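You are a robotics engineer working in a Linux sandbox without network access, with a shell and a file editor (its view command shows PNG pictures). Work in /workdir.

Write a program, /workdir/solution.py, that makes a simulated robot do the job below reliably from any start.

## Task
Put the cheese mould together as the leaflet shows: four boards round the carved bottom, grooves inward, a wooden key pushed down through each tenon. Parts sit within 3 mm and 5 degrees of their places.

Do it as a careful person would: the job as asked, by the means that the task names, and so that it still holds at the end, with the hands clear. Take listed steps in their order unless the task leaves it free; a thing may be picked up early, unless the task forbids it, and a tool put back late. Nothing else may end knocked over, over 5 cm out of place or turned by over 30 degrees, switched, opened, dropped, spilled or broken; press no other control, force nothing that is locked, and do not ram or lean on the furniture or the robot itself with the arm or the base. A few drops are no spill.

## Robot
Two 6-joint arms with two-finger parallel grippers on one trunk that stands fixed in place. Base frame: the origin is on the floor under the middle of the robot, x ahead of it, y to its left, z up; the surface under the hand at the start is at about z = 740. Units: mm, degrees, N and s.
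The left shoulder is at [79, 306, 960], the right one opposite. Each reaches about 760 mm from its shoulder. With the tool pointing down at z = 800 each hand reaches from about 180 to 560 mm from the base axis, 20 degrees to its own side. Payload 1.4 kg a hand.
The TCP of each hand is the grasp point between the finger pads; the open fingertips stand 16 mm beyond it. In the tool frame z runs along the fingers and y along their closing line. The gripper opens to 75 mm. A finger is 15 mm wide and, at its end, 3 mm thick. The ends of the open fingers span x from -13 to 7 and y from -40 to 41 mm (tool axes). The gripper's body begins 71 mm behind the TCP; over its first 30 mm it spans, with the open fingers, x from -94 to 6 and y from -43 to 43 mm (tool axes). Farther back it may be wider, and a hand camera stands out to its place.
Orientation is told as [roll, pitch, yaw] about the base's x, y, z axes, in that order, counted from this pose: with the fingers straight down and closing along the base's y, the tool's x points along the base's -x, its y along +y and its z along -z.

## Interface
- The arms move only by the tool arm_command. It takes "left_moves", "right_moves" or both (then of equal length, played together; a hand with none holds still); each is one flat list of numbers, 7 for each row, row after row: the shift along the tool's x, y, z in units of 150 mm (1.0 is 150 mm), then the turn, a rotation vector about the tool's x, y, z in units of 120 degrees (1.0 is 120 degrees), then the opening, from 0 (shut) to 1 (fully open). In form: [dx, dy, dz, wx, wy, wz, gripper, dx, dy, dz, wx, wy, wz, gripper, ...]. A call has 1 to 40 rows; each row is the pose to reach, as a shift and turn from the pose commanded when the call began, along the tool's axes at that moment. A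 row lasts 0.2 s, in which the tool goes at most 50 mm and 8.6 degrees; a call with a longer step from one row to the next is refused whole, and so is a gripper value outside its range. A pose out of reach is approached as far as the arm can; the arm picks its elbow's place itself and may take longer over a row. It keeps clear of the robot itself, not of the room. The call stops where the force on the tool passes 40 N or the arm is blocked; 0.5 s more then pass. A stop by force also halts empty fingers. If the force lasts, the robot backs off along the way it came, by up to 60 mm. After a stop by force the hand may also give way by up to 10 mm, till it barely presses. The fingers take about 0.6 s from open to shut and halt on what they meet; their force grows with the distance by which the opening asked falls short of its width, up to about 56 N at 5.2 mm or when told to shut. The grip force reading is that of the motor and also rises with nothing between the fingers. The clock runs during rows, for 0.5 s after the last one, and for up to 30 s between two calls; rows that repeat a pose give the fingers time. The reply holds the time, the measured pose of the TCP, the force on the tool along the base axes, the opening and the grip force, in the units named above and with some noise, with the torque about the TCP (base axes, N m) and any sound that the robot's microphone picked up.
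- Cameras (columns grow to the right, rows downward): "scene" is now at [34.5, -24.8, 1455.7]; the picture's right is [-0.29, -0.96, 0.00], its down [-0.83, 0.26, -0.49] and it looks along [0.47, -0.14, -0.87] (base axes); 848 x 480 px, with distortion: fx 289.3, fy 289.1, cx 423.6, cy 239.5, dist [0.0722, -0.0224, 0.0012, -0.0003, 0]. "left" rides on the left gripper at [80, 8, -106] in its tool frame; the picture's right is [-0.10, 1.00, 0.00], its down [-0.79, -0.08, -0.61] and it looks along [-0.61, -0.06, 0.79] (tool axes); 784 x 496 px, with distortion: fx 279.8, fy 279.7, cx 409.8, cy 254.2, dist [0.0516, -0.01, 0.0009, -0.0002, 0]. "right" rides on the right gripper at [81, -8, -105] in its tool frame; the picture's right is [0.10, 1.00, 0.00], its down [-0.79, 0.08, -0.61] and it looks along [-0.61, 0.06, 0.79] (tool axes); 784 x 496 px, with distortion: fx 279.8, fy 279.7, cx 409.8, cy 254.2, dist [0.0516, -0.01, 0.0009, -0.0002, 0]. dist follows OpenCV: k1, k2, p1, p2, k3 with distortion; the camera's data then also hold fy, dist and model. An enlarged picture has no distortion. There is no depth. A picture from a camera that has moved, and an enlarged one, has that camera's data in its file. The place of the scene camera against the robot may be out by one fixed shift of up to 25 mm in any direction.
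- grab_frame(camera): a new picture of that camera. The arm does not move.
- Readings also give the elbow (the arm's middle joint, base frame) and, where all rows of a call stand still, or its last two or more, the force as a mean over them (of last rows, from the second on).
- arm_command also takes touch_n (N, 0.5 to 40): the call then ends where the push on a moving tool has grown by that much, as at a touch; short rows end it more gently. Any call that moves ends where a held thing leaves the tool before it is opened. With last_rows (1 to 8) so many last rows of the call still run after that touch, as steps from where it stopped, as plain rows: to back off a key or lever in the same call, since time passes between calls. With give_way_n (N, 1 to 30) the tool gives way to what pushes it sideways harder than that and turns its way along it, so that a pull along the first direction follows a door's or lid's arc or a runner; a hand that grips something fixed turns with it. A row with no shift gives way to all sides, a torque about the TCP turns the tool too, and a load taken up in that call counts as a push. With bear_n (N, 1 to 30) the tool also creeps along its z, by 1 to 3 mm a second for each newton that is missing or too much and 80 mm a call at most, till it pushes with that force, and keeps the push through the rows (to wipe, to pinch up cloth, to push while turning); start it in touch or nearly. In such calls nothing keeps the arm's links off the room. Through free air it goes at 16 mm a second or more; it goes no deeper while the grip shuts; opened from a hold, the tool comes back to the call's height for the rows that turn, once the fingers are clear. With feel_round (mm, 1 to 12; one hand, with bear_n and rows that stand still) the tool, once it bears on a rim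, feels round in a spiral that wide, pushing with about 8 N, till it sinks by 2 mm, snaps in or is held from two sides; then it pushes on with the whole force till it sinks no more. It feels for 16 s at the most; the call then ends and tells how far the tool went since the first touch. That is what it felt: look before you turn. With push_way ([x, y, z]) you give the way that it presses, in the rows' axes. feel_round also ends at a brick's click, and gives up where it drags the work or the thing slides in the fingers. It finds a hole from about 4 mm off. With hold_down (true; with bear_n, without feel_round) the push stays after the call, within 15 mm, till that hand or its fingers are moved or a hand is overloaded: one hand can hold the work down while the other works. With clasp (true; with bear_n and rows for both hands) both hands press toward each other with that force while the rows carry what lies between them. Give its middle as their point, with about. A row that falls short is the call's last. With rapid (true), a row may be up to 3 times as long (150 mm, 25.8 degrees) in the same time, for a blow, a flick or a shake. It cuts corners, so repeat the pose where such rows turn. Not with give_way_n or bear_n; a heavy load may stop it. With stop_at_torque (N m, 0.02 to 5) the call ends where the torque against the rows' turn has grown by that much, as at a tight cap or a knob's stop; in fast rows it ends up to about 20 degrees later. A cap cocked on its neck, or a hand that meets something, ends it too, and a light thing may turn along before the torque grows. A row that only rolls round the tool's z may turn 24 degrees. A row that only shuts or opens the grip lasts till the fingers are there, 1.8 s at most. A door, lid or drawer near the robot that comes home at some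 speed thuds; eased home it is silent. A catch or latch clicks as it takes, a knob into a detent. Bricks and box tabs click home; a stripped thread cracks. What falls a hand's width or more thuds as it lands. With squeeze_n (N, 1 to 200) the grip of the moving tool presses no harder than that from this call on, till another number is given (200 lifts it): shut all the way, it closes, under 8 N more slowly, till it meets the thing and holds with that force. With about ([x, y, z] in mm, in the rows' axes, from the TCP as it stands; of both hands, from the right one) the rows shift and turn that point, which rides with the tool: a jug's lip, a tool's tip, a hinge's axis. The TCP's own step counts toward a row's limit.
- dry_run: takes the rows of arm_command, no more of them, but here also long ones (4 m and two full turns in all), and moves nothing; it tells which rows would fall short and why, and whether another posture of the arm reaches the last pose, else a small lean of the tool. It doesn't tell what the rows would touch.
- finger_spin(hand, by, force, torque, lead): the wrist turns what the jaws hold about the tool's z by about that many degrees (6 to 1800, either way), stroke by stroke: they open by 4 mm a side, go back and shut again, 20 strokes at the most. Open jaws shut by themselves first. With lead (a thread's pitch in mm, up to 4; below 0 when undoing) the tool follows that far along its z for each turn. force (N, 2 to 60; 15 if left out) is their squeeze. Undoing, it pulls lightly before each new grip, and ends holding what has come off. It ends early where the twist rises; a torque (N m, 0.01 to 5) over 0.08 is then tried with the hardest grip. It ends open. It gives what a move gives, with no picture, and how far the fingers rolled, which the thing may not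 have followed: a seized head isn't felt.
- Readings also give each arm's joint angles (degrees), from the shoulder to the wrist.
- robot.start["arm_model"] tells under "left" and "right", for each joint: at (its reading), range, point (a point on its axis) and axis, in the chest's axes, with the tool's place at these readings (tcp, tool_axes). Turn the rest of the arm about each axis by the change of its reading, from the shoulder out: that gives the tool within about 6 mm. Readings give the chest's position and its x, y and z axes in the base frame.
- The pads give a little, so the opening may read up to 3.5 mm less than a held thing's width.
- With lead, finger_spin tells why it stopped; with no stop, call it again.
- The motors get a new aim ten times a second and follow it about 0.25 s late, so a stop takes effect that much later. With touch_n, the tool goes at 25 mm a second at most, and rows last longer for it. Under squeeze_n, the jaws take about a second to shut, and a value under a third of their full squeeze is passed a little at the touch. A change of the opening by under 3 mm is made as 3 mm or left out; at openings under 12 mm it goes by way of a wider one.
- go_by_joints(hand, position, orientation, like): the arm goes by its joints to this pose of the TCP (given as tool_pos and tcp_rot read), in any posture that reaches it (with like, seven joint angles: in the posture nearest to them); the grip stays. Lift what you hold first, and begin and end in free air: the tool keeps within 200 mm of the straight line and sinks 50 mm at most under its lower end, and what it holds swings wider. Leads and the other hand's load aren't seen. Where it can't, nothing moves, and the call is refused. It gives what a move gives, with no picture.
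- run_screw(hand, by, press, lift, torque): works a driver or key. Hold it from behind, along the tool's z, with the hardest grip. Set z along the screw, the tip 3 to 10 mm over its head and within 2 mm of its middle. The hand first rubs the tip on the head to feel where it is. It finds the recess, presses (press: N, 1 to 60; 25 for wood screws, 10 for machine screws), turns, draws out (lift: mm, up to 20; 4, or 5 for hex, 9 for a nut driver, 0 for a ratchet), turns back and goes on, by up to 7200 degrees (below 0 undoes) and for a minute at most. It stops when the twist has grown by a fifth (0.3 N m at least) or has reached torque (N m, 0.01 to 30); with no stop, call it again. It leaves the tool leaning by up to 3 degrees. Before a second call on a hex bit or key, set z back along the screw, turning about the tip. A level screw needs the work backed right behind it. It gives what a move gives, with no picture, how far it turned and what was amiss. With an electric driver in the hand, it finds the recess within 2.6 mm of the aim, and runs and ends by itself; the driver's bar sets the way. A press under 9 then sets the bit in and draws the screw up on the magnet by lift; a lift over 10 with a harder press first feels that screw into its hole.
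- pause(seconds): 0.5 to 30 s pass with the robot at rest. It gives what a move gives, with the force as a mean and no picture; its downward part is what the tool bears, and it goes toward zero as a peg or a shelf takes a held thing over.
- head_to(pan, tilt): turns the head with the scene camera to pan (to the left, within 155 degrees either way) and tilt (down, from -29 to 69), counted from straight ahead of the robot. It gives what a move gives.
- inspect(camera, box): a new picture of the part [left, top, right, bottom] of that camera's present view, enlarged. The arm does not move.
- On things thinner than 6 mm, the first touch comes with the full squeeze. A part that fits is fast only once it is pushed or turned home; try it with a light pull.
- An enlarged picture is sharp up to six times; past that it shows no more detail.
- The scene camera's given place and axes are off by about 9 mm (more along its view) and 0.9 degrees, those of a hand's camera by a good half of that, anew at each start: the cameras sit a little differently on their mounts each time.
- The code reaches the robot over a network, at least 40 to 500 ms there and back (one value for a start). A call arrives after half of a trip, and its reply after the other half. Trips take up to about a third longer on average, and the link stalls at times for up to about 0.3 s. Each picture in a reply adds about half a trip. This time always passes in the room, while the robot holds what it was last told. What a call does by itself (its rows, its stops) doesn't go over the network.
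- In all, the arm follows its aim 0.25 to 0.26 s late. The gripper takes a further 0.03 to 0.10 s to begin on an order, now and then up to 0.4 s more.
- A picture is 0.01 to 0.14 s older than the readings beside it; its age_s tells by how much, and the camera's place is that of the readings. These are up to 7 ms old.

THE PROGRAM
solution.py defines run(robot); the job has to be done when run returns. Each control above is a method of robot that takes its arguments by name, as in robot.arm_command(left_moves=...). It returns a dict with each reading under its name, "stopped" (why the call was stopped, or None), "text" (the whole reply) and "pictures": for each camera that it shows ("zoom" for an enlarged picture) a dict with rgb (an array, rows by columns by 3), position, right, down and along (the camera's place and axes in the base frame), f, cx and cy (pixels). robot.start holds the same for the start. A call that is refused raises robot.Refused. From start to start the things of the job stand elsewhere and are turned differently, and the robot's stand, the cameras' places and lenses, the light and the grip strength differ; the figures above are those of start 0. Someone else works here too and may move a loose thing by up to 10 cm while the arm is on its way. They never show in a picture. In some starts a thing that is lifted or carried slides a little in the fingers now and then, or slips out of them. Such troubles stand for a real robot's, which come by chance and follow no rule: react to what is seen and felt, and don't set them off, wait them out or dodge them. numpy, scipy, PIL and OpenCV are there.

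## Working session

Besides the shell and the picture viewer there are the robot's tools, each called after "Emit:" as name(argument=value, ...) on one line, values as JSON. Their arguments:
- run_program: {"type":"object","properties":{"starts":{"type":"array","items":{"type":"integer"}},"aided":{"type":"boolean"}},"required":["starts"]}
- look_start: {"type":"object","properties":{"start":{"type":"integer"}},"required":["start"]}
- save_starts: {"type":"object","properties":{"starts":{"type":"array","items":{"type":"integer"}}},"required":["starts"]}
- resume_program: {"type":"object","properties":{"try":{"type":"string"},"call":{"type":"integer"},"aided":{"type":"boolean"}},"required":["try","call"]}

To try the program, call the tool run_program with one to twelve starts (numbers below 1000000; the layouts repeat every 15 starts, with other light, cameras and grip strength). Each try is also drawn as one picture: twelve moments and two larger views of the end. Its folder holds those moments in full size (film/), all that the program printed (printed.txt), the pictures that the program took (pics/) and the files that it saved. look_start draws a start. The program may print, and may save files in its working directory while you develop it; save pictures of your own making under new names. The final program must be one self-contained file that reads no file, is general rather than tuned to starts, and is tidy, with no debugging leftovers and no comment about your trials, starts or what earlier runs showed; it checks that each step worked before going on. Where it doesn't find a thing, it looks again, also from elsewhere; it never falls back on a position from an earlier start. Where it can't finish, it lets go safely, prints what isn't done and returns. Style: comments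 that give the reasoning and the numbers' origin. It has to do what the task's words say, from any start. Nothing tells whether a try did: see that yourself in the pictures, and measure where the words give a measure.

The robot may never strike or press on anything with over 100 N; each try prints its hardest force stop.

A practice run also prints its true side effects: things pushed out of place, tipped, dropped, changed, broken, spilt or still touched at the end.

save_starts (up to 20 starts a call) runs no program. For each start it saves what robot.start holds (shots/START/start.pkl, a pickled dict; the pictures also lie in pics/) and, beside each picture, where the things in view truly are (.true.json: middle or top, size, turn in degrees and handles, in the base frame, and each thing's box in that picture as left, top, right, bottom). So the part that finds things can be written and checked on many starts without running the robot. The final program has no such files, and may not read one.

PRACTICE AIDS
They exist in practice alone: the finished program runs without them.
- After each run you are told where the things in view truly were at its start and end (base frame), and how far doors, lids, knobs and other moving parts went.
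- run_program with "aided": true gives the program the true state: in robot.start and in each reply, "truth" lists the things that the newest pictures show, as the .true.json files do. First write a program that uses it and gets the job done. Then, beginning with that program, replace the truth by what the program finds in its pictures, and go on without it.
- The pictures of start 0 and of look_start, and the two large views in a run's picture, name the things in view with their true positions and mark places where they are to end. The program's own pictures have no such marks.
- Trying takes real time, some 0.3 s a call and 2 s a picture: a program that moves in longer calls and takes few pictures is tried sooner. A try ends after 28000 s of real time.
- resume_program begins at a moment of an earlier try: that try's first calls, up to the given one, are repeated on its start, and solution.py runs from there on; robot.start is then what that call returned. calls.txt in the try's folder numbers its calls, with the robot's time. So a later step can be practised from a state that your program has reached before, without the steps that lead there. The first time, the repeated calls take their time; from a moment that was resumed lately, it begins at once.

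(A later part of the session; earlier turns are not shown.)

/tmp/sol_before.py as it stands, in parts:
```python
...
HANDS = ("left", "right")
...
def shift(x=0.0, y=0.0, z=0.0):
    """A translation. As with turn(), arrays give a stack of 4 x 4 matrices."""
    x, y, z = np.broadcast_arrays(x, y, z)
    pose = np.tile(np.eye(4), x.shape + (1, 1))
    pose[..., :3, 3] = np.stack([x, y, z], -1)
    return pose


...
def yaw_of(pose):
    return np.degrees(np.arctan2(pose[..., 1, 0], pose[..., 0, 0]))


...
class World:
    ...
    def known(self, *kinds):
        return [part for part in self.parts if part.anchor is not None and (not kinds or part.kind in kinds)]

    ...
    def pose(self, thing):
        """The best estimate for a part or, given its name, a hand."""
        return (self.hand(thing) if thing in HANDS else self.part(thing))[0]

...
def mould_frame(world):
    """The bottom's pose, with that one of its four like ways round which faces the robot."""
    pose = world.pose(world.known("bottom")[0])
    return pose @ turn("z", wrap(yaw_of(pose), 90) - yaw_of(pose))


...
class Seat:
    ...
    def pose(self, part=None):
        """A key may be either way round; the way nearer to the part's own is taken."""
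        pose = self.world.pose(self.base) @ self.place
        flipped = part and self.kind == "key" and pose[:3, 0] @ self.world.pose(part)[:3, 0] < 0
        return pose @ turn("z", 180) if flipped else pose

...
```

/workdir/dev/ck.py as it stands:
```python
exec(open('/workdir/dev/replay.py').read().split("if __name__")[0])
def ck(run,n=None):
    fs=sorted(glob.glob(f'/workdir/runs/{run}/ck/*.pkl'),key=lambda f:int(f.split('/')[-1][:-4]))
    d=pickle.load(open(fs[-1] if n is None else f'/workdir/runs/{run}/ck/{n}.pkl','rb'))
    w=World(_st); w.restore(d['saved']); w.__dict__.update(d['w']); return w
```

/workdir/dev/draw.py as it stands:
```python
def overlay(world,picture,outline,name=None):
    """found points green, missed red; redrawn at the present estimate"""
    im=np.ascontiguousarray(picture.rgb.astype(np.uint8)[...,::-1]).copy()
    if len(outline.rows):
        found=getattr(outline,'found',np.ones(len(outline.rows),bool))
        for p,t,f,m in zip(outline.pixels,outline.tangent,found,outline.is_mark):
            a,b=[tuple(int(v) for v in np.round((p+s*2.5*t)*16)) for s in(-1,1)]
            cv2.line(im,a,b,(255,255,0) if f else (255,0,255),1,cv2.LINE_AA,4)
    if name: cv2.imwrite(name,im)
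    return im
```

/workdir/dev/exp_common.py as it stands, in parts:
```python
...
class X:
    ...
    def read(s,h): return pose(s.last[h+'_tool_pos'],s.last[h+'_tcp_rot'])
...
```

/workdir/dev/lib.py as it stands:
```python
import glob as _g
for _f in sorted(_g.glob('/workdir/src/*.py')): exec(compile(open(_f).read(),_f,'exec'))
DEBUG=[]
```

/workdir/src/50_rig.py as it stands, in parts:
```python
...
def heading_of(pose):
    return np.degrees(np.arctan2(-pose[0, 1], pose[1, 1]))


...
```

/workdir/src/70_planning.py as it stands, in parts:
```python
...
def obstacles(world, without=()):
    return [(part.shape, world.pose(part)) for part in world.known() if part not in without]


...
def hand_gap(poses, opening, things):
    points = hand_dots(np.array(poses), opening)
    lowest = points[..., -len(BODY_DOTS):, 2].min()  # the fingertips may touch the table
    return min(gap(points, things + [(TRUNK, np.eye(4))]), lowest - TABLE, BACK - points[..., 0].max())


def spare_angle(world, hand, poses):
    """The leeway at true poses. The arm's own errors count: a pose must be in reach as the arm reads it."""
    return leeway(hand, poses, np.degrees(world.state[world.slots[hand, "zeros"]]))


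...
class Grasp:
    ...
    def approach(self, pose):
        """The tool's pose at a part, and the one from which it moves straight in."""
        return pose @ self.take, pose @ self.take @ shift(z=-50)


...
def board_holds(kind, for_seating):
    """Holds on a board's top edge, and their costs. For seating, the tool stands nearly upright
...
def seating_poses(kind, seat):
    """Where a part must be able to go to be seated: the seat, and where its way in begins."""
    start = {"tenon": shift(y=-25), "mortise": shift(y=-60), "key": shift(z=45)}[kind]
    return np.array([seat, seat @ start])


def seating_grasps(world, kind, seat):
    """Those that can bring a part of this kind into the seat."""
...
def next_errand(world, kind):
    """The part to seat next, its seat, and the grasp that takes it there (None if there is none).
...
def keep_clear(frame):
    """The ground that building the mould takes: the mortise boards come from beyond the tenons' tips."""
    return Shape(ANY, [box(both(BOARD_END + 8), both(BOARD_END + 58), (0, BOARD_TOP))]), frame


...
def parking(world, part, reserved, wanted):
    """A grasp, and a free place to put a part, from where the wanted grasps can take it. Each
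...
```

```bash
cd /workdir; ls runs | tail -8; ls runs/031_start105/ck | head -50 | tr '\n' ' '; head -c 3500 logs/031_start105.txt; cat dev/replay.py | head -30; cat dev/hooks.py
```

```text
029_start107
029_start108
029_start109
029_start110
029_start111
029_start99
030_start100
031_start105
1005.pkl 1030.pkl 1055.pkl 1068.pkl 1091.pkl 1116.pkl 1141.pkl 1166.pkl 1191.pkl 1216.pkl 1241.pkl 1255.pkl 1280.pkl 1303.pkl 1327.pkl 1352.pkl 1376.pkl 1400.pkl 1424.pkl 1449.pkl 1473.pkl 1497.pkl 1521.pkl 1534.pkl 1558.pkl 1582.pkl 1594.pkl 1619.pkl 1642.pkl 1666.pkl 1690.pkl 1714.pkl 1738.pkl 1762.pkl 1786.pkl 1810.pkl 1834.pkl 1859.pkl 1872.pkl 189.pkl 1895.pkl 1920.pkl 1944.pkl 1968.pkl 1992.pkl 2016.pkl 2040.pkl 2064.pkl 2088.pkl 2112.pkl CHECKPOINT 189
SECURE
SURVEY
  pic 1 scene b0:0.99 t2:0.98
  pic 2 scene t1:0.90
  pic 3 scene b0:0.99 t2:0.98
  pic 4 scene t2:0.89 m3:0.96
  pic 5 scene m4:0.95 h6:0.89 k10:0.84
  pic 6 scene b0:0.89 t1:0.86 m3:0.89 h5:0.94 k7:0.92 k8:0.92
  pic 7 scene m4:0.86 h6:0.96 k9:0.91 k10:0.80
  pic 8 scene b0:0.86 t1:0.87 m3:0.92 h5:0.94 k7:0.92 k8:0.92
  pic 9 scene t1:0.89 h5:0.94 k7:0.92 k8:0.92
  pic 10 scene h6:0.92 k9:0.91 k10:0.80
  pic 11 scene m4:0.97 h6:0.96 k9:0.91 k10:0.84
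STAND_UP tenon1@[558.0 -105.6 749.0]
DRAG tenon1@[558.0 -105.6 749.0]
  mv right 30 t266 [561.7 -95.2 907.7] lag [0.5 -1.3 2.7] F [-3.9 -1.1 -1.2] w 0.0  
  pic 12 scene b0:0.97 t1:0.82 t2:0.89 m3:0.93 h5:0.87 k8:0.83
  pic 13 right t1:0.94
  mv right 9 t269 [582.0 -84.3 784.9] lag [-0.2 -0.8 4.1] F [-2.6 -1.8 0.5] w 0.0  
  pic 14 right t1:0.91
  mv right 7 t271 [585.5 -83.8 775.4] lag [2.0 0.3 18.1] F [-4.0 -1.8 4.4] w 0.0  
  mv right 5 t273 [556.5 -79.2 776.0] lag [23.1 5.2 18.4] F [7.2 2.0 0.1] w 0.0  
  pic 15 right t1:0.95 h5:0.84
  mv right 2 t274 [534.2 -83.4 776.4] lag [22.8 6.5 16.5] F [9.3 4.0 1.0] w 0.0  
  pic 16 right t1:0.97 h5:0.86
  mv right 6 t277 [532.4 -85.2 776.8] lag [-1.5 -1.3 -3.4] F [-0.2 -0.4 0.8] w 0.0  
  mv right 2 t278 [532.4 -84.0 824.8] lag [-1.1 -0.7 -5.2] F [-8.1 -4.4 -0.9] w 0.0  
  pic 17 right t1:0.95
PARK tenon1@[512.0 -105.4 749.0]
CHECKPOINT 214
TAKE tenon1@[512.0 -105.4 749.0] right c0.0 o75
  mv right 4 t280 [532.2 -83.7 905.4] lag [-1.2 -0.7 -4.8] F [-10.0 -6.1 -2.3] w 0.0  
  mv right 11 t283 [406.3 -141.9 928.4] lag [0.8 -0.2 -1.7] F [2.0 0.1 0.4] w 74.8  
  mv right 23 t289 [485.8 -62.6 906.6] lag [0.2 -0.8 1.5] F [-2.3 -2.5 -0.8] w 74.8  
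  pic 18 scene b0:0.97 t1:0.86 t2:0.89 m3:0.93 h5:0.84 k8:0.83
  pic 19 right b0:0.98 t1:0.85
  mv right 8 t292 [505.4 -52.1 805.7] lag [-1.2 1.5 2.4] F [-6.6 -4.7 0.1] w 74.8  
  pic 20 right b0:0.94 t1:0.87
  mv right 4 t293 [506.1 -53.2 789.9] lag [0.1 1.5 1.8] F [0.7 0.7 0.3] w 74.8  
  mv right 7 t295 [506.1 -52.2 793.4] lag [-0.1 0.5 2.1] F [-1.5 -0.5 0.0] w 74.8  
  mv right 5 t297 [507.0 -51.0 758.5] lag [1.0 0.6 4.3] F [-0.1 0.0 0.6] w 74.8  
  pic 21 right b0:0.91 t1:0.86
  mv right 2 t298 [506.5 -50.5 757.8] lag [0.7 0.8 4.0] F [-0.9 -0.4 1.8] w 63.2  
  >> held off [0.3 0.0 0.7][0.0 0.1 0.0]
LIFT tenon1@[512.1 -106.0 748.8]
  mv right 4 t300 [503.3 -53.1 791.6] lag [-2.7 -1.5 -7.3] F [-3.3 -1.8 -1.9] w 63.2  
  pic 22 right b0:0.95 t1:0.90 t2:0.82 h5:0.67
SET_DOWN tenon1@[508.5 -108.9 782.4]
  mv right 2 t301 [504.4 -52.3 826.2] lag [-1.6 -1.0 -7.5] F [6.5 4.2 -0.6] w 63.2  
  mv right 4 t303 [477.8 -68.0 907.0] lag [-0.1 -0.8 -5.9] F [4.7 2.9 0.0] w 63.2  
  mv right 12 t306 [506.0 -167.5 904.3] lag [-0.9 2.3 -0.8] F [-2.2 -0.8 -0.7] w 63.2  
  pic 23 scene b0:0.97 t2:0.89 m3:0.93 h5:0.87 k8:0.83
  pic 24 right b0:0.95 t1:0.90 t2:0.88 h5:0.84
  mv right 9 t309 [530.3 -164.2 806.7] lag [-0.8 3.5 0.6] F [5.1 0.8 -0.1] w 63.2  
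  pic 25 right b0:0.96 t1:0.90 t2:0.85
  mv right 6 t311 [527.4 -166.8 761.8] lag [-2.0 1.3 -0.7] F [-3.1 -0.6 0.3] w 63.2  
  pic 26 right b0:0.91 t1:0.90
  mv right 6 t313 [531.3 -163.8 758.3] lag [-1.4 0.4 2.1] F [-1.8 0.0 1.4] w 63.2  
RELEASE tenon1@[499.4 -211.1 749.6]
  mv right 2 t314 [531.8 -163.9 758.1] lag [-0.9 0.4 1.9] F [-1.1 -0.6 0.5] w 75.1  
  mv right 4 t316 [530.3 -163.3 800.7] lag [-2.8 0.4 -5.3] F [-7.9 -3.2 -0.4] w 75.1  
  pic 27 right b0:0.87 t1:0.91
CHECKPOINT 242
TAKE tenon1@[498.5 -210.4 749.0] right c0.0 o75
  mv rightexec(open('/workdir/dev/lib.py').read()); exec(open('/workdir/dev/draw.py').read())
import pickle,sys,glob
np.set_printoptions(precision=2,suppress=True,linewidth=200)
_st=pickle.load(open(sorted(glob.glob('/workdir/shots/*/start.pkl'))[0],'rb'))
def load(run,n):
    d=pickle.load(open(f'/workdir/runs/{run}/dump/{int(n):03d}.pkl','rb'))
    w=World(_st); w.restore(d['saved']); w.read,w.width,w.mount,w.head,w.table_tint=d['read'],d['width'],d['mount'],d['head'],d['tt']
    p=Picture.__new__(Picture); p.__dict__.update(d['pic']); p.rgb=p.rgb.astype(np.float32)
    return w,p
if __name__=='__main__':
    ims=[]
    for n in sys.argv[2:]:
        w,p=load(sys.argv[1],n); before={q:w.pose(q) for q in w.known()}
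        o=Outline(w,p,w.known(),False); o.found[:]=True; ims.append(overlay(w,p,o))
        o=absorb(w,p); ims.append(overlay(w,p,o))
        print(n,[(q.kind[0]+str(w.parts.index(q)),round(agreement(w,o,q),2),np.round(apart(before[q],w.pose(q)),1).tolist()) for q in w.known() if agreement(w,o,q) is not None])
    cv2.imwrite('/workdir/pics/s.png',np.vstack([np.hstack([cv2.resize(i,(784,496)) for i in ims[k:k+2]]) for k in range(0,len(ims),2)]))
# ---- development hooks (never in the final program)
import time as _time, os as _os, traceback as _tb
_S={'n':0,'rig':None}; _log=open('log.txt','w',buffering=1)
def L(*a): print(*a,file=_log)
def f1(v): return '['+' '.join('%.1f'%x for x in np.ravel(v))+']'
def tw(T): t=to_twist(T); return f1(t[:3])+f1(np.degrees(t[3:]))
def trace_step(name,s,T,*more): L('  >>',name,s,tw(T),*more)
_absorb=absorb
def absorb(world,picture,*a,**k):
    o=_absorb(world,picture,*a,**k); _S['last']=(picture,o)
    _os.makedirs('ov',exist_ok=True); cv2.imwrite('ov/%03d.jpg'%_S['n'],overlay(world,picture,o),[1,92])
    sh=[(p,agreement(world,o,p)) for p in world.known()] if len(o.rows) else []
    L('  pic',_S['n'],picture.camera,' '.join('%s%d:%.2f'%(p.kind[0],world.parts.index(p),s) for p,s in sh if s is not None))
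    return o
_tp=Rig.take_picture
def _take(self,*a,**k): _S['n']+=1; _S['rig']=self; return _tp(self,*a,**k)
Rig.take_picture=_take
_play=Rig.play
def _p(self,hand,poses,**k):
    try: _play(self,hand,poses,**k)
    finally: L('  mv',hand,len(poses),'t%.0f'%self.reply['t'],f1(self.world.pose(hand)[:3,3]),'lag',f1(self.world.read[hand][:3,3]-self.aim[hand][:3,3]),'F',f1(self.reply[hand+'_force']),'w',self.reply[hand+'_width'],self.reply.get('sound','') or '',self.reply['stopped'] or '')
Rig.play=_p
def _wrap(name):
    f=globals()[name]
    def g(rig,*a,**k):
        L(name.upper(),*[('%s%d@%s'%(x.kind,rig.world.parts.index(x),f1(rig.world.pose(x)[:3,3])) if isinstance(x,Part) else '%s c%.1f o%.0f'%(x.hand,x.cost,x.opening) if isinstance(x,Grasp) else f1(x.pose()[:3,3]) if isinstance(x,Seat) else x) for x in a if not isinstance(x,(list,np.ndarray))])
        try: return f(rig,*a,**k)
        except Trouble as t:
            if not hasattr(t,'seen'): t.seen=1; L('TROUBLE',t,'in',name); print('in',name,'pic',_S['n'],end=': ')
            raise
    globals()[name]=g
for _n in 'secure survey unload calibrate find_groove take lift set_down release park drag spin seat_tenon_board seat_mortise_board seat_key give_up stand_up hand_over'.split():
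    if _n in globals(): _wrap(_n)
SEATING={k:globals()[v.__name__] for k,v in SEATING.items()}
_co=close_on
def close_on(rig,part,grasp): _co(rig,part,grasp); L('  >> held off',tw(part.anchor@grasp.hold))
_run=run
def run(robot):
    t=_time.time()
    try: _run(robot)
    except Trouble: pass
    print('real %.0f s, %d pictures'%(_time.time()-t,_S['n']))
import pickle as _pk
_look=Rig.look
def _lk(self,camera,parts,*a,**k):
    w=self.world; tp=self.take_picture; keep={}
    def grab(*a,**k):
        p=tp(*a,**k)
        keep['d']=dict(saved=[w.state.copy(),w.cov.copy(),[(q.anchor,q.hand,q.star) for q in w.parts]],read=dict(w.read),width=dict(w.width),mount=w.mount,head=w.head,tt=dict(w.table_tint),
                       pic=dict(camera=p.camera,given=p.given,rgb=p.rgb.astype(np.uint8),size=p.size,focal=p.focal,centre=p.centre))
        return p
    self.take_picture=grab
    try: r=_look(self,camera,parts,*a,**k)
    finally: del self.take_picture
    if r or _S.get('keep'):
        _os.makedirs('dump',exist_ok=True); _pk.dump(keep['d'],open('dump/%03d.pkl'%_S['n'],'wb'))
    return r
Rig.look=_lk
_S['keep']=True
# checkpoints: ck/CALL.pkl at every pick; dev/resume.txt (run call) loads one
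class _Count:
    def __init__(s,r): s.__dict__['r']=r
    def __getattr__(s,k):
        v=getattr(s.r,k)
        if k in('start','Refused'): return v
        def g(**kw):
            _S['calls']=_S.get('calls',0)+1
            return v(**kw)
        return g
def _ck(rig):
    w=rig.world; _os.makedirs('ck',exist_ok=True)
    d=dict(saved=w.save(),w={k:getattr(w,k) for k in('read','width','mount','head','table_tint')},r={k:v for k,v in rig.__dict__.items() if k not in('world','robot','reply')})
    _pk.dump(d,open('ck/%d.pkl'%_S['calls'],'wb')); L('CHECKPOINT',_S['calls'])
_pick=take
def take(rig,*a,**k): _ck(rig); return _pick(rig,*a,**k)
_sec=secure
def secure(rig): _ck(rig); return _sec(rig)
_init=Rig.__init__
def _ri(self,robot):
    if robot.start['t']>0:
        run,call=[l.split() for l in open('/workdir/dev/resume.txt') if l.split()[0].split('_')[1]==_os.getcwd().split('_')[-1]][-1]
        d=_pk.load(open(f'/workdir/runs/{run}/ck/{call}.pkl','rb')); _S['calls']=int(call)
        self.world=World(_pk.load(open('/workdir/shots/0/start.pkl','rb'))); self.world.restore(d['saved']); self.world.__dict__.update(d['w']); self.__dict__.update(d['r'])
        self.robot=robot; self.reply=robot.start
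        for b in (in_mould(self.world,'mortise') if self.world.known('bottom') else []): b.snug=True
    else: _init(self,robot)
Rig.__init__=_ri
_run2=run
def run(robot): _run2(_Count(robot))
```

```bash
cd /workdir; cat > dev/t_loop.py <<'E'
exec(open('/workdir/dev/ck.py').read())
import sys
for n in (321,1005,2112):
    try: w=ck('031_start105',n)
    except Exception as e: print(e); continue
    print('ck',n)
    for p in w.known('bottom','tenon','mortise'): print(p.kind,w.pose(p)[:3,3],round(yaw_of(w.pose(p)),1))
    print({h:np.degrees(w.state[w.slots[h,'zeros']]).round(1) for h in HANDS})
    part,seat,g=next_errand(w,'tenon')
    print(seat.pose()[:3,3],yaw_of(seat.pose()),g)
    sg=seating_grasps(w,'tenon',seat.pose())
    print(len(sg),{(g.hand,round(g.cost,1)) for g in sg})
    for hand in HANDS:
      for hold,c in board_holds('tenon',True):
        poses=seating_poses('tenon',seat.pose())@hold
        print(hand,c,spare_angle(w,hand,poses),spare_angle(w,hand,shift(z=50)@poses),hand_gap(poses,30,[]), round(heading_of(poses[0])))
E
python3 dev/t_loop.py; grep -n "^[A-Z]" logs/031_start105.txt | sed -n 1,70p
```

```text
ck 321
bottom [350.69 -56.49 740.  ] 88.3
tenon [378.72 269.67 740.  ] -30.3
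tenon [283.69 -52.3  740.  ] -91.5
mortise [303.31 207.6  740.  ] 133.2
mortise [ 617.35 -515.85  740.  ] -99.0
{'left': array([-0.4, -1. ,  0.7, -1.2, -1.6,  0.6]), 'right': array([-0.2, -0.9,  0.7, -1.2, -0.7, -1.9])}
[417.66 -58.51 740.  ] 88.27260485740536 None
26 {('right', 2.2), ('right', 2.8), ('right', 3.6), ('right', 0.2), ('right', 5.6), ('right', 4.6), ('right', 0.8), ('right', 1.2), ('right', 2.6), ('right', 6.6), ('right', 1.8)}
left 0.16666666666666666 [-12.56 -10.72] [-12.56 -10.72] 60.0 88
left 1.1666666666666667 [-16.29 -20.72] [-16.29 -20.72] 60.0 88
left 0.16666666666666666 [-20.72 -20.72] [-20.72 -20.72] 60.0 -92
left 1.1666666666666667 [20.44  6.4 ] [13.7  -4.92] 60.0 -92
right 0.16666666666666666 [34.12 29.98] [25.5  21.35] 60.0 88
right 1.1666666666666667 [46.   42.08] [37.06 33.31] 60.0 88
right 0.16666666666666666 [-5.25 -3.52] [-5.25 -3.52] 60.0 -92
right 1.1666666666666667 [-9.9  -8.04] [-9.9  -8.04] 60.0 -92
ck 1005
bottom [350.54 -55.28 740.  ] 88.4
tenon [380.65 269.62 740.  ] -29.9
tenon [283.62 -51.21 740.  ] -91.4
mortise [302.91 208.62 740.  ] 133.3
mortise [ 617.49 -513.78  740.  ] -98.9
{'left': array([-0.3, -1.5,  1.2, -1.2, -1.5,  0.6]), 'right': array([-0. , -0.8,  0.6, -1.2, -0.8, -1.9])}
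[417.51 -57.21 740.  ] 88.3500905737168 None
26 {('right', 2.2), ('right', 2.8), ('right', 3.6), ('right', 0.2), ('right', 5.6), ('right', 4.6), ('right', 0.8), ('right', 1.2), ('right', 2.6), ('right', 6.6), ('right', 1.8)}
left 0.16666666666666666 [-12.52 -10.68] [-12.52 -10.68] 60.0 88
left 1.1666666666666667 [-16.26 -21.16] [-16.26 -21.16] 60.0 88
left 0.16666666666666666 [-21.16 -21.16] [-21.16 -21.16] 60.0 -92
left 1.1666666666666667 [20.64  6.89] [14.   -3.84] 60.0 -92
right 0.16666666666666666 [34.03 29.87] [25.42 21.24] 60.0 88
right 1.1666666666666667 [45.96 42.02] [37.02 33.25] 60.0 88
right 0.16666666666666666 [-5.29 -3.56] [-5.29 -3.56] 60.0 -92
right 1.1666666666666667 [-9.93 -8.07] [-9.93 -8.07] 60.0 -92
ck 2112
bottom [350.5  -55.09 740.  ] 88.3
tenon [380.96 269.56 740.  ] -30.0
tenon [283.6 -51.  740. ] -91.4
mortise [302.91 208.81 740.  ] 133.2
mortise [ 617.32 -513.51  740.  ] -98.9
{'left': array([-0.3, -1.3,  1.1, -1.2, -1.6,  0.6]), 'right': array([ 0. , -0.7,  0.5, -1.2, -0.8, -1.9])}
[417.47 -57.02 740.  ] 88.34627081251661 None
26 {('right', 2.2), ('right', 2.8), ('right', 3.6), ('right', 0.2), ('right', 5.6), ('right', 4.6), ('right', 0.8), ('right', 1.2), ('right', 2.6), ('right', 6.6), ('right', 1.8)}
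left 0.16666666666666666 [-12.49 -10.65] [-12.49 -10.65] 60.0 88
left 1.1666666666666667 [-16.23 -21.12] [-16.23 -21.12] 60.0 88
left 0.16666666666666666 [-21.12 -21.12] [-21.12 -21.12] 60.0 -92
left 1.1666666666666667 [20.78  7.07] [14.15 -3.58] 60.0 -92
right 0.16666666666666666 [34.02 29.86] [25.41 21.23] 60.0 88
right 1.1666666666666667 [45.96 42.02] [37.02 33.26] 60.0 88
right 0.16666666666666666 [-5.3  -3.57] [-5.3  -3.57] 60.0 -92
right 1.1666666666666667 [-9.94 -8.08] [-9.94 -8.08] 60.0 -92
1:CHECKPOINT 189
2:SECURE
3:SURVEY
15:STAND_UP tenon1@[558.0 -105.6 749.0]
16:DRAG tenon1@[558.0 -105.6 749.0]
30:PARK tenon1@[512.0 -105.4 749.0]
31:CHECKPOINT 214
32:TAKE tenon1@[512.0 -105.4 749.0] right c0.0 o75
46:LIFT tenon1@[512.1 -106.0 748.8]
49:SET_DOWN tenon1@[508.5 -108.9 782.4]
60:RELEASE tenon1@[499.4 -211.1 749.6]
64:CHECKPOINT 242
65:TAKE tenon1@[498.5 -210.4 749.0] right c0.0 o75
79:LIFT tenon1@[498.3 -210.3 749.0]
82:HAND_OVER tenon1@[493.5 -210.4 784.3] left c0.0 o40
100:UNLOAD tenon1@[381.1 -2.2 921.4]
101:PARK tenon1@[381.1 -2.2 921.4]
102:SET_DOWN tenon1@[381.1 -2.2 921.4]
115:RELEASE tenon1@[559.9 270.5 742.5]
120:FIND_GROOVE tenon1@[559.8 270.5 740.0]
121:FIND_GROOVE mortise3@[303.0 207.7 740.0]
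122:FIND_GROOVE mortise4@[617.5 -515.6 740.0]
123:PARK tenon1@[559.8 270.5 740.0]
124:CHECKPOINT 291
125:TAKE tenon1@[559.8 270.5 740.0] left c0.2 o38
141:LIFT tenon1@[559.9 268.8 740.0]
144:SET_DOWN tenon1@[553.7 268.0 775.1]
154:RELEASE tenon1@[379.4 270.9 739.9]
158:PARK tenon1@[378.7 269.7 740.0]
159:CHECKPOINT 321
160:TAKE tenon1@[378.7 269.7 740.0] left c0.2 o38
172:LIFT tenon1@[379.0 270.3 740.0]
175:SET_DOWN tenon1@[375.4 270.5 778.6]
186:RELEASE tenon1@[380.4 270.1 745.0]
191:PARK tenon1@[381.2 269.4 740.0]
192:CHECKPOINT 346
193:TAKE tenon1@[381.2 269.4 740.0] left c0.2 o38
205:LIFT tenon1@[381.2 269.4 740.0]
208:SET_DOWN tenon1@[377.3 270.3 778.0]
218:RELEASE tenon1@[380.1 270.6 740.5]
222:PARK tenon1@[380.0 270.0 740.0]
223:CHECKPOINT 370
224:TAKE tenon1@[380.0 270.0 740.0] left c0.2 o38
236:LIFT tenon1@[379.8 269.4 740.0]
239:SET_DOWN tenon1@[377.4 270.0 779.6]
249:RELEASE tenon1@[380.8 270.2 745.1]
254:PARK tenon1@[380.6 269.7 740.0]
255:CHECKPOINT 395
256:TAKE tenon1@[380.6 269.7 740.0] left c0.2 o38
268:LIFT tenon1@[380.7 269.7 740.0]
271:SET_DOWN tenon1@[377.0 270.0 779.3]
281:RELEASE tenon1@[380.9 270.4 740.3]
285:PARK tenon1@[380.2 270.0 740.0]
286:CHECKPOINT 419
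287:TAKE tenon1@[380.2 270.0 740.0] left c0.2 o38
299:LIFT tenon1@[380.4 269.9 740.0]
302:SET_DOWN tenon1@[376.9 270.4 778.4]
312:RELEASE tenon1@[380.5 270.5 740.0]
317:PARK tenon1@[380.4 270.2 740.0]
318:CHECKPOINT 444
319:TAKE tenon1@[380.4 270.2 740.0] left c0.2 o38
331:LIFT tenon1@[380.7 270.3 740.0]
334:SET_DOWN tenon1@[378.4 270.3 779.5]
344:RELEASE tenon1@[382.1 271.1 739.7]
348:PARK tenon1@[381.8 270.1 740.0]
349:CHECKPOINT 468
350:TAKE tenon1@[381.8 270.1 740.0] left c0.2 o38
362:LIFT tenon1@[382.3 270.7 740.0]
365:SET_DOWN tenon1@[378.9 270.9 778.5]
375:RELEASE tenon1@[380.5 270.4 740.1]
```

```bash
cd /workdir; cat > dev/t_loop.py <<'E'
exec(open('/workdir/dev/ck.py').read())
import sys,time
for n in (321,1005):
    w=ck('031_start105',n)
    part,seat,g=next_errand(w,'tenon')
    sg=seating_grasps(w,'tenon',seat.pose())
    t=time.time(); grasp,place=parking(w,part,[keep_clear(mould_frame(w))],[sg]); print(time.time()-t)
    print(place[:3,3],yaw_of(place),grasp.hand,grasp.cost)
    for pose in (place,w.pose(part)):
      print('--')
      for g in sg:
        if g.cost<3.5:
            sp=spare_angle(w,g.hand,pose@g.take); sp2=spare_angle(w,g.hand,shift(z=50)@pose@g.take)
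            if min(sp,sp2)>-3: print(round(g.cost,1),g.opening,sp,sp2,hand_gap(g.approach(pose),g.opening,obstacles(w,[part])))
E
python3 dev/t_loop.py; cat src/50_rig.py
```

```text
0.6630175113677979
[380. 270. 740.] -30.00000000000003 left 0.16666666666666666
--
--
0.6525347232818604
[380. 270. 740.] -30.00000000000003 left 0.16666666666666666
--
--


# ---------------------------------------------------------------- moving and looking

FULL_OPENING = 75.0
# Degrees by which friction lets each joint trail its aim, as measured in free air. The joints
# stick and slip, so a move also ends about half a millimetre off, by chance.
FRICTION = np.array([0.1, 0.42, 0.3, 0.18, 0.25, 0.25])


def tool(x, y, z, heading=0.0):
    """The tool's pose, fingers down. At heading 0 its camera is on the robot's side."""
    return shift(x, y, z) @ turn("z", heading) @ DOWN


def heading_of(pose):
    return np.degrees(np.arctan2(-pose[0, 1], pose[1, 1]))


def rest_pose(hand):
    """Out to the side, where the arm hides nothing on the table from the scene camera."""
    return tool(190, 540 * SIDE[hand], 965)


def paces(count, eased=False):
    """The shares of a way that are done after each row. The soft arm overshoots at a sudden stop,
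    so an eased way ends in ever shorter rows."""
    steps = np.r_[np.ones(count), (0.6, 0.3, 0.1) if eased else ()]
    return np.cumsum(steps) / steps.sum()


def sweep(hand, start, goal, shares):
    """Poses on the way from start to goal. The way goes round the shoulder and keeps the roll
    joint within its range; what is level in the hand at both ends stays level."""
    def polar(pose):
        x, y = pose[:2, 3] - arm_base(hand)[:2]
        swing, heading = np.degrees(np.arctan2(y, x)), heading_of(pose)
        tilt = to_twist(turn("z", -heading) @ pose @ DOWN)[3:]
        return np.r_[swing, np.hypot(x, y), pose[2, 3], wrap(heading - swing), tilt]

    way = polar(start) + np.outer(shares, polar(goal) - polar(start))
    poses = np.tile(np.eye(4), (len(way), 1, 1))
    poses[:, :3, :3] = Rotation.from_rotvec(way[:, 4:]).as_matrix()
    return (shift(*arm_base(hand)[:2]) @ turn("z", way[:, 0]) @ shift(way[:, 1], 0, way[:, 2])
            @ turn("z", way[:, 3]) @ poses @ DOWN)


def line(start, goal, step, turn_step=6.0, eased=False):
    twist = to_twist(inv(start) @ goal)
    count = int(max(np.linalg.norm(twist[:3]) / step, np.degrees(np.linalg.norm(twist[3:])) / turn_step)) + 1
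    return [start @ from_twist(twist * share) for share in paces(count, eased)]


class Rig:
    """The robot's controls, in terms of true poses."""

    def __init__(self, robot):
        self.robot, self.world = robot, World(robot.start)
        self.lens = {camera: (data["f"], np.array([data["cx"], data["cy"]]), np.array(data["rgb"].shape[1::-1]))
                     for camera, data in robot.start["pictures"].items()}
        self.aim = dict(self.world.read)  # the poses last commanded, as readings
        self.trail = {hand: np.zeros(6) for hand in HANDS}  # how much of the friction each joint has taken up
        self.opening = dict.fromkeys(HANDS, FULL_OPENING)
        self.reply = robot.start
        self.calibrated = set()

    def note(self, reply):
        self.reply = reply
        for hand in HANDS:
            self.world.note_reading(hand, read_pose(reply, hand))
            self.world.width[hand] = reply[hand + "_width"]

    def play(self, hand, poses, **options):
        """Sends poses as rows, 20 to a call so that no call turns by half a turn."""
        for first in range(0, len(poses), 20):
            rows = [np.r_[to_twist(inv(self.aim[hand]) @ pose) / spread(150, 120), self.opening[hand] / FULL_OPENING]
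                    for pose in poses[first:first + 20]]
            try:
                self.note(self.robot.arm_command(**{hand + "_moves": np.ravel(rows).tolist()}, **options))
            except self.robot.Refused as refusal:
                raise Trouble(f"a move was refused: {refusal}") from None
            for pose in poses[first:first + 20]:
                turned = inverse(hand, pose) - inverse(hand, self.aim[hand])
                self.aim[hand], self.trail[hand] = pose, np.clip(self.trail[hand] + turned, -FRICTION, FRICTION)
            short = next((why for key, why in self.reply.items() if key.startswith(hand + " hand out of reach")), None)
            if self.reply["stopped"] or short:
                trouble = Trouble(f"the {hand} arm stopped: {self.reply['stopped'] or short}")
                self.regain(hand)
                raise trouble

    def regain(self, hand):
        """After a stop the pose last commanded is unknown, and rows count from it. A move by the
        joints sets it anew: to where the hand is, but clear of the joints' limits."""
        for spare in (4, 8, 16):
            angles = np.clip(inverse(hand, self.world.read[hand]), JOINT_LOW + spare + [0, 0, 8, 0, 0, 0], JOINT_HIGH - spare)
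            self.aim[hand] = forward(hand, angles)[-1]
            self.aim[hand][2, 3] = max(self.aim[hand][2, 3], self.world.read[hand][2, 3] + spare / 2)
            turns = Rotation.from_matrix((self.aim[hand] @ DOWN)[:3, :3]).as_euler("xyz", degrees=True)
            with contextlib.suppress(self.robot.Refused):
                return self.note(self.robot.go_by_joints(hand=hand, position=self.aim[hand][:3, 3].tolist(), orientation=turns.tolist(),
                                                         like=list(self.reply[hand + "_joint angles"])))
        self.aim[hand] = self.world.read[hand]

    def travel(self, hand, goal, opening=None):
        """A long move through free air, at 175 mm and 35 degrees a second at most. The hand truly
        arrives up to a second after its readings do, so the last row is repeated."""
        self.opening[hand] = self.opening[hand] if opening is None else opening
        start = self.world.pose(hand) @ self.lag(hand)
        steps = [apart(*pair) for pair in itertools.pairwise([start, *sweep(hand, start, goal, paces(12))])]
        shares = paces(int(12 * np.max(np.array(steps) / (35, 7))) + 1, eased=True)
        self.play(hand, [self.world.to_reading(hand, pose) for pose in sweep(hand, start, goal, np.r_[shares, 1, 1, 1])])

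    def lag(self, hand):
        return inv(self.world.read[hand]) @ self.aim[hand]

    def move(self, hand, goal, step=25.0):
        """A straight move. The arm's present lag is expected to stay, except in the joints that
        clearly turn back: those are given their friction the other way."""
        aim = self.world.to_reading(hand, goal) @ self.lag(hand)
        angles, trail = inverse(hand, aim), self.trail[hand]
        turned = angles - inverse(hand, self.aim[hand])
        extra = np.clip(trail + 1.5 * (turned - np.clip(turned, -0.2, 0.2)), -FRICTION, FRICTION) - trail
        aim = forward(hand, angles + extra)[-1] @ inv(forward(hand, angles)[-1]) @ aim
        self.play(hand, line(self.aim[hand], aim, step, eased=True))

    def push(self, hand, offset, step=25.0):
        """Shifts the aim along the base's axes, wherever the hand has got to."""
        self.play(hand, line(self.aim[hand], shift(*offset) @ self.aim[hand], step))

    def grip(self, hand, opening, **options):
        self.opening[hand] = opening
        self.play(hand, [self.aim[hand]] * 2, **options)

    def take_picture(self, camera, points, margin=10.0):
        """An enlarged picture that holds these points, with a margin in mm."""
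        focal, centre, size = self.lens[camera]
        local = carry(inv(self.world.camera(camera)[0]), points)
        depth = np.maximum(local[:, 2:], 30)
        pixels, pad = local[:, :2] / depth * focal + centre, margin * focal / depth
        low, high = np.clip((pixels - pad).min(0), 0, size), np.clip((pixels + pad).max(0), 0, size)
        half = size / 2 * max(np.max((high - low) / size), 1 / 6)  # sharp up to six times
        middle = np.clip((low + high) / 2, half, size - half)
        reply = self.robot.inspect(camera=camera, box=np.r_[middle - half, middle + half].round().astype(int).tolist())
        picture = Picture(camera, reply["pictures"]["zoom"])
        # The camera's place comes with more decimals than the tool's pose does.
        if camera == "scene":
            self.world.head = picture.given
        else:
            self.world.note_reading(camera, picture.given @ inv(self.world.mount[camera]))
        return picture

    def look(self, camera, parts, points=None, margin=12.0):
        """Looks at parts (or at points among them) and returns those that are not where they were believed."""
        if points is None:
            points = np.vstack([carry(self.world.pose(part), part.shape.corners) for part in parts])
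        return strays_in(self.world, self.take_picture(camera, points, margin), parts)

    def see(self, camera, parts, points=None, margin=12.0):
        for part in self.look(camera, parts, points, margin):
            raise Trouble(f"a {part.kind} is not where it was")
```

```bash
cd /workdir; cat dev/t_plan.py dev/lib.py; sed -n 1,75p src/20_shapes.py; cat src/30_world.py; nproc
```

```text
import sys; __name__='x'
exec(open('/workdir/dev/t_fit.py').read())
def layout(s):
    import json
    st=pickle.load(open(f'/workdir/shots/{s}/start.pkl','rb')); T={}
    for f in glob.glob(f'/workdir/shots/{s}/pics/*.true.json'):
        d=json.load(open(f))
        for e in (d if isinstance(d,list) else d.get('things',d)): T[(e['name'],tuple(e['centre']))]=e
    w=World(st)
    for k,pose in true_parts(list(T.values())):
        part=next(p for p in w.parts if p.kind==k and p.anchor is None); w.put(part,pose,spread(.1,.1))
    return w
def desc(g):
    z=g.take[:3,2]; return '%s(c%.1f p%.0f l%.0f o%.0f)'%(g.hand[0],g.cost,np.degrees(np.arcsin(abs(z[0]))),np.degrees(np.arcsin(abs(z[1]))),g.opening)
for s in map(int,sys.argv[1:]):
    w=layout(s); t=time.time(); site,way=choose_site(w); out=['y%.0f n%d'%(site[1,3],len(way))]
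    taken=[keep_clear(site)]+[(SHAPES['bottom'],p) for p in way[::2]]
    bottom=w.known('bottom')[0]
    try:
        for b in w.known('tenon','mortise'):
            if gap(carry(w.pose(b),PART_DOTS[b.kind]),taken)<12:
                g,pl=parking(w,b,taken,[seating_grasps(w,b.kind,x) for x in seats(site,b.kind)]); b.anchor=pl; out.append('clear %s %s>%.0f,%.0f'%(b.kind[0],desc(g),*pl[:2,3]))
        bottom.anchor=site
        for kind in('tenon','mortise'):
            B=w.known(kind); S=seats(site,kind); G=[seating_grasps(w,kind,x) for x in S]
            C={(i,j):workable(w,B[i],w.pose(B[i]),G[j]) for i in(0,1) for j in(0,1)}
            perm=min([((0,0),(1,1)),((0,1),(1,0))],key=lambda p:sum(C[k][0].cost if C[k] else 15 for k in p))
            for i,j in sorted(perm,key=lambda k:not C[k]):
                for hop in range(3):
                    g=workable(w,B[i],w.pose(B[i]),G[j])
                    if g: break
                    g,pl=parking(w,B[i],taken[:1],[G[j]]); B[i].anchor=pl; out.append('PARK%d[%d] %s>%.0f,%.0f,%.0f'%(j,len(G[j]),desc(g),*pl[:2,3],yaw_of(pl)))
                out.append('%s%d %s'%(kind[0].upper(),j,desc(g[0]))); B[i].anchor=S[j]
        for k in w.known('key'):
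            side=np.sign(k.anchor[1,3]-np.mean([h.anchor[1,3] for h in w.known('holder')]))
            seat=site@shift(67,81*side,23); g=workable(w,k,w.pose(k),seating_grasps(w,'key',seat),obstacles(w,[k])); out.append('K%.1f'%g[0].cost if g else 'K NONE')
    except (Trouble,TypeError) as e: out.append(str(e))
    print(s,'t%.0f'%(time.time()-t),'; '.join(out),flush=True)
import glob as _g
for _f in sorted(_g.glob('/workdir/src/*.py')): exec(compile(open(_f).read(),_f,'exec'))
DEBUG=[]


# ---------------------------------------------------------------- shapes
# The outer sizes are the parts' own; the joints' sizes were measured in enlarged pictures, to
# about 0.2 mm. A board's frame: x along it, groove towards +y, z up from the edge it stands on.
# A key's frame: x across its broad face, z up from its tip.

BOARD_END, BOARD_FACE, BOARD_TOP = 98.0, 9.0, 64.0
SHOULDER = 58.0                      # half the length of a tenon board without its tenons
SEAT = SHOULDER + BOARD_FACE         # from the mould's middle to any board's middle
TENON_Z, MORTISE_Z = (31.1, 50.9), (30.0, 51.9)
MORTISE_X = (57.25, 76.9)
KEY_HOLE_X, KEY_HOLE_Y = (76.8, 85.4), 4.65
GROOVE_Z, GROOVE_DEPTH = (10.6, 23.0), 4.5
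PLATE_EDGE, PLATE_Z = 62.0, (12.3, 22.0)
KEY_NECK, KEY_TOP, KEY_FACE = 28.0, 62.0, 3.5
HOLDER_SIZE, HOLDER_HOLE, KEY_IN_HOLDER = (55.0, 18.0, 29.5), 30.0, 2.0
BOARD_STAR, PLATE_STAR = (2.0, 10.6, 19.4, 3.3), (5.3, 25.8, 46.6, 7.9)
STAR_Z = 31.4

# Colours: the table, the bottom and mortise boards, the tenon boards, holders, keys, the robot, anything.
GREEN, PINE, RED, OCHRE, DARK, GREY, ANY = range(7)


def box(x, y, z):
    return np.array(list(itertools.product(x, y, z)), float)


def both(half):
    return -half, half


def rectangle(u, v):
    return [(u[0], v[0]), (u[1], v[0]), (u[1], v[1]), (u[0], v[1])]


def ring(corners):
    return list(zip(corners, corners[1:] + corners[:1]))


def prism(a, b):
    return ring(a) + ring(b) + list(zip(a, b))


def petals(inner, waist, outer, half_width):
    """The eight lozenges of a carved star."""
    lozenge = [(inner, 0, 0), (waist, half_width, 0), (outer, 0, 0), (waist, -half_width, 0)]
    return carry(turn("z", np.arange(0, 360, 45)), lozenge)[..., :2]


class Shape:
    """Edges to match in pictures, and convex solids that hide things and must not be run into."""

    def __init__(self, colour, solids, edges=(), marks=()):
        self.colour, self.solids = colour, solids
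        self.edges = np.array([*edges, *marks], float).reshape(-1, 2, 3)
        self.is_mark = np.arange(len(self.edges)) >= len(edges)  # carvings and the rims of holes
        self.corners = np.vstack(solids)
        self.boxes = np.array([(np.min(solid, 0), np.max(solid, 0)) for solid in solids], float)
        hulls = [np.unique(ConvexHull(solid).equations.round(5), axis=0) for solid in solids]
        most = max(map(len, hulls))
        self.planes = np.array([hull[np.arange(most) % len(hull)] for hull in hulls])
        self.middle = (self.corners.min(0) + self.corners.max(0)) / 2
        self.radius = np.linalg.norm(self.corners - self.middle, axis=1).max()

    def holds(self, points, margin=0.0):
        return np.any(np.all((points >= self.boxes[:, :1] - margin) & (points <= self.boxes[:, 1:] + margin), 2), 0)

    def cast(self, eye, rays):
        """For rays from the eye, in the shape's axes: how far along each it is hit, and on which face."""
        depth, face = np.full(len(rays), np.inf), np.zeros(len(rays), int)
        offset = self.middle - eye
        miss = offset @ offset - (rays @ offset) ** 2 / np.einsum("ij,ij->i", rays, rays)
        near = np.flatnonzero(miss < self.radius ** 2)
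        for planes in self.planes:


# ---------------------------------------------------------------- what is where
# The joints leave under a millimetre of play, while the hands are read to some degrees only. So
# the parts' poses and the errors of arms and cameras are all estimated together, in one Kalman
# filter that every picture feeds.

KINDS = ("bottom", "tenon", "tenon", "mortise", "mortise", "holder", "holder", "key", "key", "key", "key")


def spread(mm, degrees):
    """Standard deviations of a twist; either argument is one number or one for each axis."""
    return np.r_[np.broadcast_to(mm, 3), np.radians(np.broadcast_to(degrees, 3))]


def flat_spread(pose, mm, degrees):
    """The spread, in a resting part's own axes, of its sliding on the table."""
    level = abs(pose[2, :3]) < 0.6
    return spread(mm * level, degrees * ~level)


def in_fingers(part, mm):
    """The spread of a held part's sliding on the pads, on which it lies flat; a degree goes with a mm."""
    closing = abs(part.anchor[1, :3]) > 0.6
    return spread(np.where(closing, 0.03, mm), np.where(closing, mm, 0.05))


def read_pose(reply, hand):
    pose = shift(*reply[hand + "_tool_pos"])
    pose[:3, :3] = Rotation.from_euler("xyz", reply[hand + "_tcp_rot"], degrees=True).as_matrix()
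    return pose @ DOWN


def camera_pose(data):
    pose = shift(*data["position"])
    pose[:3, :3] = Rotation.from_matrix(np.column_stack([data["right"], data["down"], data["along"]])).as_matrix()
    return pose


class Part:
    def __init__(self, kind, slot):
        self.kind, self.shape, self.slot = kind, SHAPES[kind], slot
        self.anchor = None  # its pose in the base frame, or in that of the hand that holds it; None if lost
        self.hand = None
        self.star = 0.0     # evidence that a board's star, and so its groove, is on the side believed
        self.snug = False   # whether a mortise board has been pushed home
        self.doubted = np.eye(4)  # where a passing look last missed it


class World:
    # The arms' errors are those that the robot's description gives (2 to 6 degrees at the hand),
    # shared among the joints' zeros and their sag; what neither explains came to 1 mm and 0.3 degrees.
    PLAY = spread(1.0, 0.3)
    ARM_ERRORS = {"zeros": np.radians([1.5] * 6), "sag": np.radians([0.6] * 3), "play": PLAY,
                  "mount": spread((4, 4, 7), 0.5)}

    def __init__(self, start):
        errors = {"scene": spread(16, 0.9)}
        errors.update({(hand, name): size for hand in HANDS for name, size in self.ARM_ERRORS.items()})
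        errors.update({number: np.zeros(6) for number in range(len(KINDS))})
        ends = np.cumsum([len(size) for size in errors.values()])
        self.slots = {name: slice(end - len(size), end) for (name, size), end in zip(errors.items(), ends)}
        self.state = np.zeros(ends[-1])
        self.cov = np.diag(np.concatenate(list(errors.values())) ** 2)
        self.parts = [Part(kind, self.slots[number]) for number, kind in enumerate(KINDS)]
        self.read = {hand: read_pose(start, hand) for hand in HANDS}
        self.width = {hand: start[hand + "_width"] for hand in HANDS}
        self.mount = {hand: inv(self.read[hand]) @ camera_pose(start["pictures"][hand]) for hand in HANDS}
        self.head = camera_pose(start["pictures"]["scene"])
        self.table_tint = {}

    def known(self, *kinds):
        return [part for part in self.parts if part.anchor is not None and (not kinds or part.kind in kinds)]

    def held(self, hand):
        return next((part for part in self.known() if part.hand == hand), None)

    # Each of the next three gives a pose and its twist per unit of the state.

    def hand(self, hand):
        angles = inverse(hand, self.read[hand])
        levers = self.levers(hand, angles)
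        frames = forward(hand, angles + self.joint_errors(hand, levers))
        jacobian = np.zeros((6, len(self.state)))
        joints = np.column_stack([adjoint(frame)[:, 3 + "xyz".index(axis)] for frame, axis in zip(frames, JOINT_AXES)])
        jacobian[:, self.slots[hand, "zeros"]] = joints
        jacobian[:, self.slots[hand, "sag"]] = joints[:, 1:4] * levers
        # At full stretch the model's arm falls a little short of the reading; the rest is kept.
        rest = inv(forward(hand, angles)[-1]) @ self.read[hand]
        return self.offset(frames[-1] @ rest, jacobian, self.slots[hand, "play"])

    def camera(self, camera):
        if camera == "scene":
            return self.offset(self.head, np.zeros((6, len(self.state))), self.slots["scene"])
        pose, jacobian = self.hand(camera)
        return self.offset(pose @ self.mount[camera], jacobian, self.slots[camera, "mount"])

    def part(self, part):
        pose, jacobian = self.hand(part.hand) if part.hand else (np.eye(4), np.zeros((6, len(self.state))))
        return self.offset(pose @ part.anchor, jacobian, part.slot)

    def offset(self, pose, jacobian, slot):
        pose = pose @ from_twist(self.state[slot])
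        jacobian[:, slot] = adjoint(pose)
        return pose, jacobian

    def pose(self, thing):
        """The best estimate for a part or, given its name, a hand."""
        return (self.hand(thing) if thing in HANDS else self.part(thing))[0]

    @staticmethod
    def levers(hand, angles):
        """How far the hand's weight hangs out from the three pitching joints, in units of 300 mm."""
        frames = forward(hand, angles)
        outward = frames[0][:3, 0]
        return np.array([(frames[-1][:3, 3] - frame[:3, 3]) @ outward for frame in frames[1:4]]) / 300

    def joint_errors(self, hand, levers):
        sag = np.r_[0, self.state[self.slots[hand, "sag"]] * levers, 0, 0]
        return np.degrees(self.state[self.slots[hand, "zeros"]] + sag)

    def to_reading(self, hand, pose):
        """What the hand will read when it truly is at this pose."""
        pose = pose @ inv(from_twist(self.state[self.slots[hand, "play"]]))
        angles = inverse(hand, pose)
        rest = inv(forward(hand, angles)[-1]) @ pose
        return forward(hand, angles - self.joint_errors(hand, self.levers(hand, angles)))[-1] @ rest

    def note_reading(self, hand, reading):
        """The farther an arm has moved, the less of its play is still known."""
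        distance, angle = apart(self.read[hand], reading)
        self.read[hand] = reading
        if distance > 0.4 or angle > 0.25:
            slot, kept = self.slots[hand, "play"], 0.9 * np.exp(-distance / 60 - angle / 15)
            self.state[slot] *= kept
            self.cov[slot] *= kept
            self.cov[:, slot] *= kept
            self.cov[slot, slot] += np.diag(self.PLAY ** 2) * (1 - kept ** 2)

    def loosen(self, part, size):
        self.cov[part.slot, part.slot] += np.diag(size ** 2)

    def put(self, part, pose, size, hand=None):
        """Takes a part to be at a pose (in the hand's frame if one holds it), forgetting all else."""
        part.anchor, part.hand = pose, hand
        self.cov[part.slot] = self.cov[:, part.slot] = 0
        self.loosen(part, size)

    def put_by(self, part, pose, size, jacobian):
        """Takes a part to be at a pose that is known relative to something else, whose errors it shares."""
        link = np.eye(len(self.state))
        link[part.slot] = adjoint(inv(pose)) @ jacobian * (size > 0)[:, None]
        part.anchor, part.hand = pose, None
        self.cov = link @ self.cov @ link.T
        self.loosen(part, size)

    def turn_round(self, part):
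        signs = np.ones(len(self.state))
        signs[part.slot] = -1, -1, 1, -1, -1, 1
        part.anchor, part.star = part.anchor @ turn("z", 180), -part.star
        self.cov *= np.outer(signs, signs)

    def fold(self):
        """Moves the parts' corrections out of the state, so that they stay small."""
        for part in self.known():
            part.anchor = part.anchor @ from_twist(self.state[part.slot])
        self.state[self.parts[0].slot.start:] = 0

    def save(self):
        return self.state.copy(), self.cov.copy(), [(part.anchor, part.hand, part.star) for part in self.parts]

    def restore(self, saved):
        self.state, self.cov = saved[0].copy(), saved[1].copy()
        for part, fields in zip(self.parts, saved[2]):
            part.anchor, part.hand, part.star = fields

    def bodies(self, camera):
        """All that a camera may see, as shapes with their poses: the parts first, then the robot."""
        bodies = [(part.shape, self.pose(part)) for part in self.known()]
        for hand in sorted(HANDS, key=lambda name: name != camera):
            tool = self.pose(hand)
            if hand == camera:
                bodies += hand_bodies(tool, self.width[hand], FINGERS)[:-1]
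            else:
                frames = forward(hand, inverse(hand, tool))
                bodies += hand_bodies(tool, self.width[hand], ROUGH_FINGERS)
                bodies += [(shape, frames[joint]) for joint, shape in ARM_LINKS.items()]
        return bodies + [(TRUNK, np.eye(4))]
2
```

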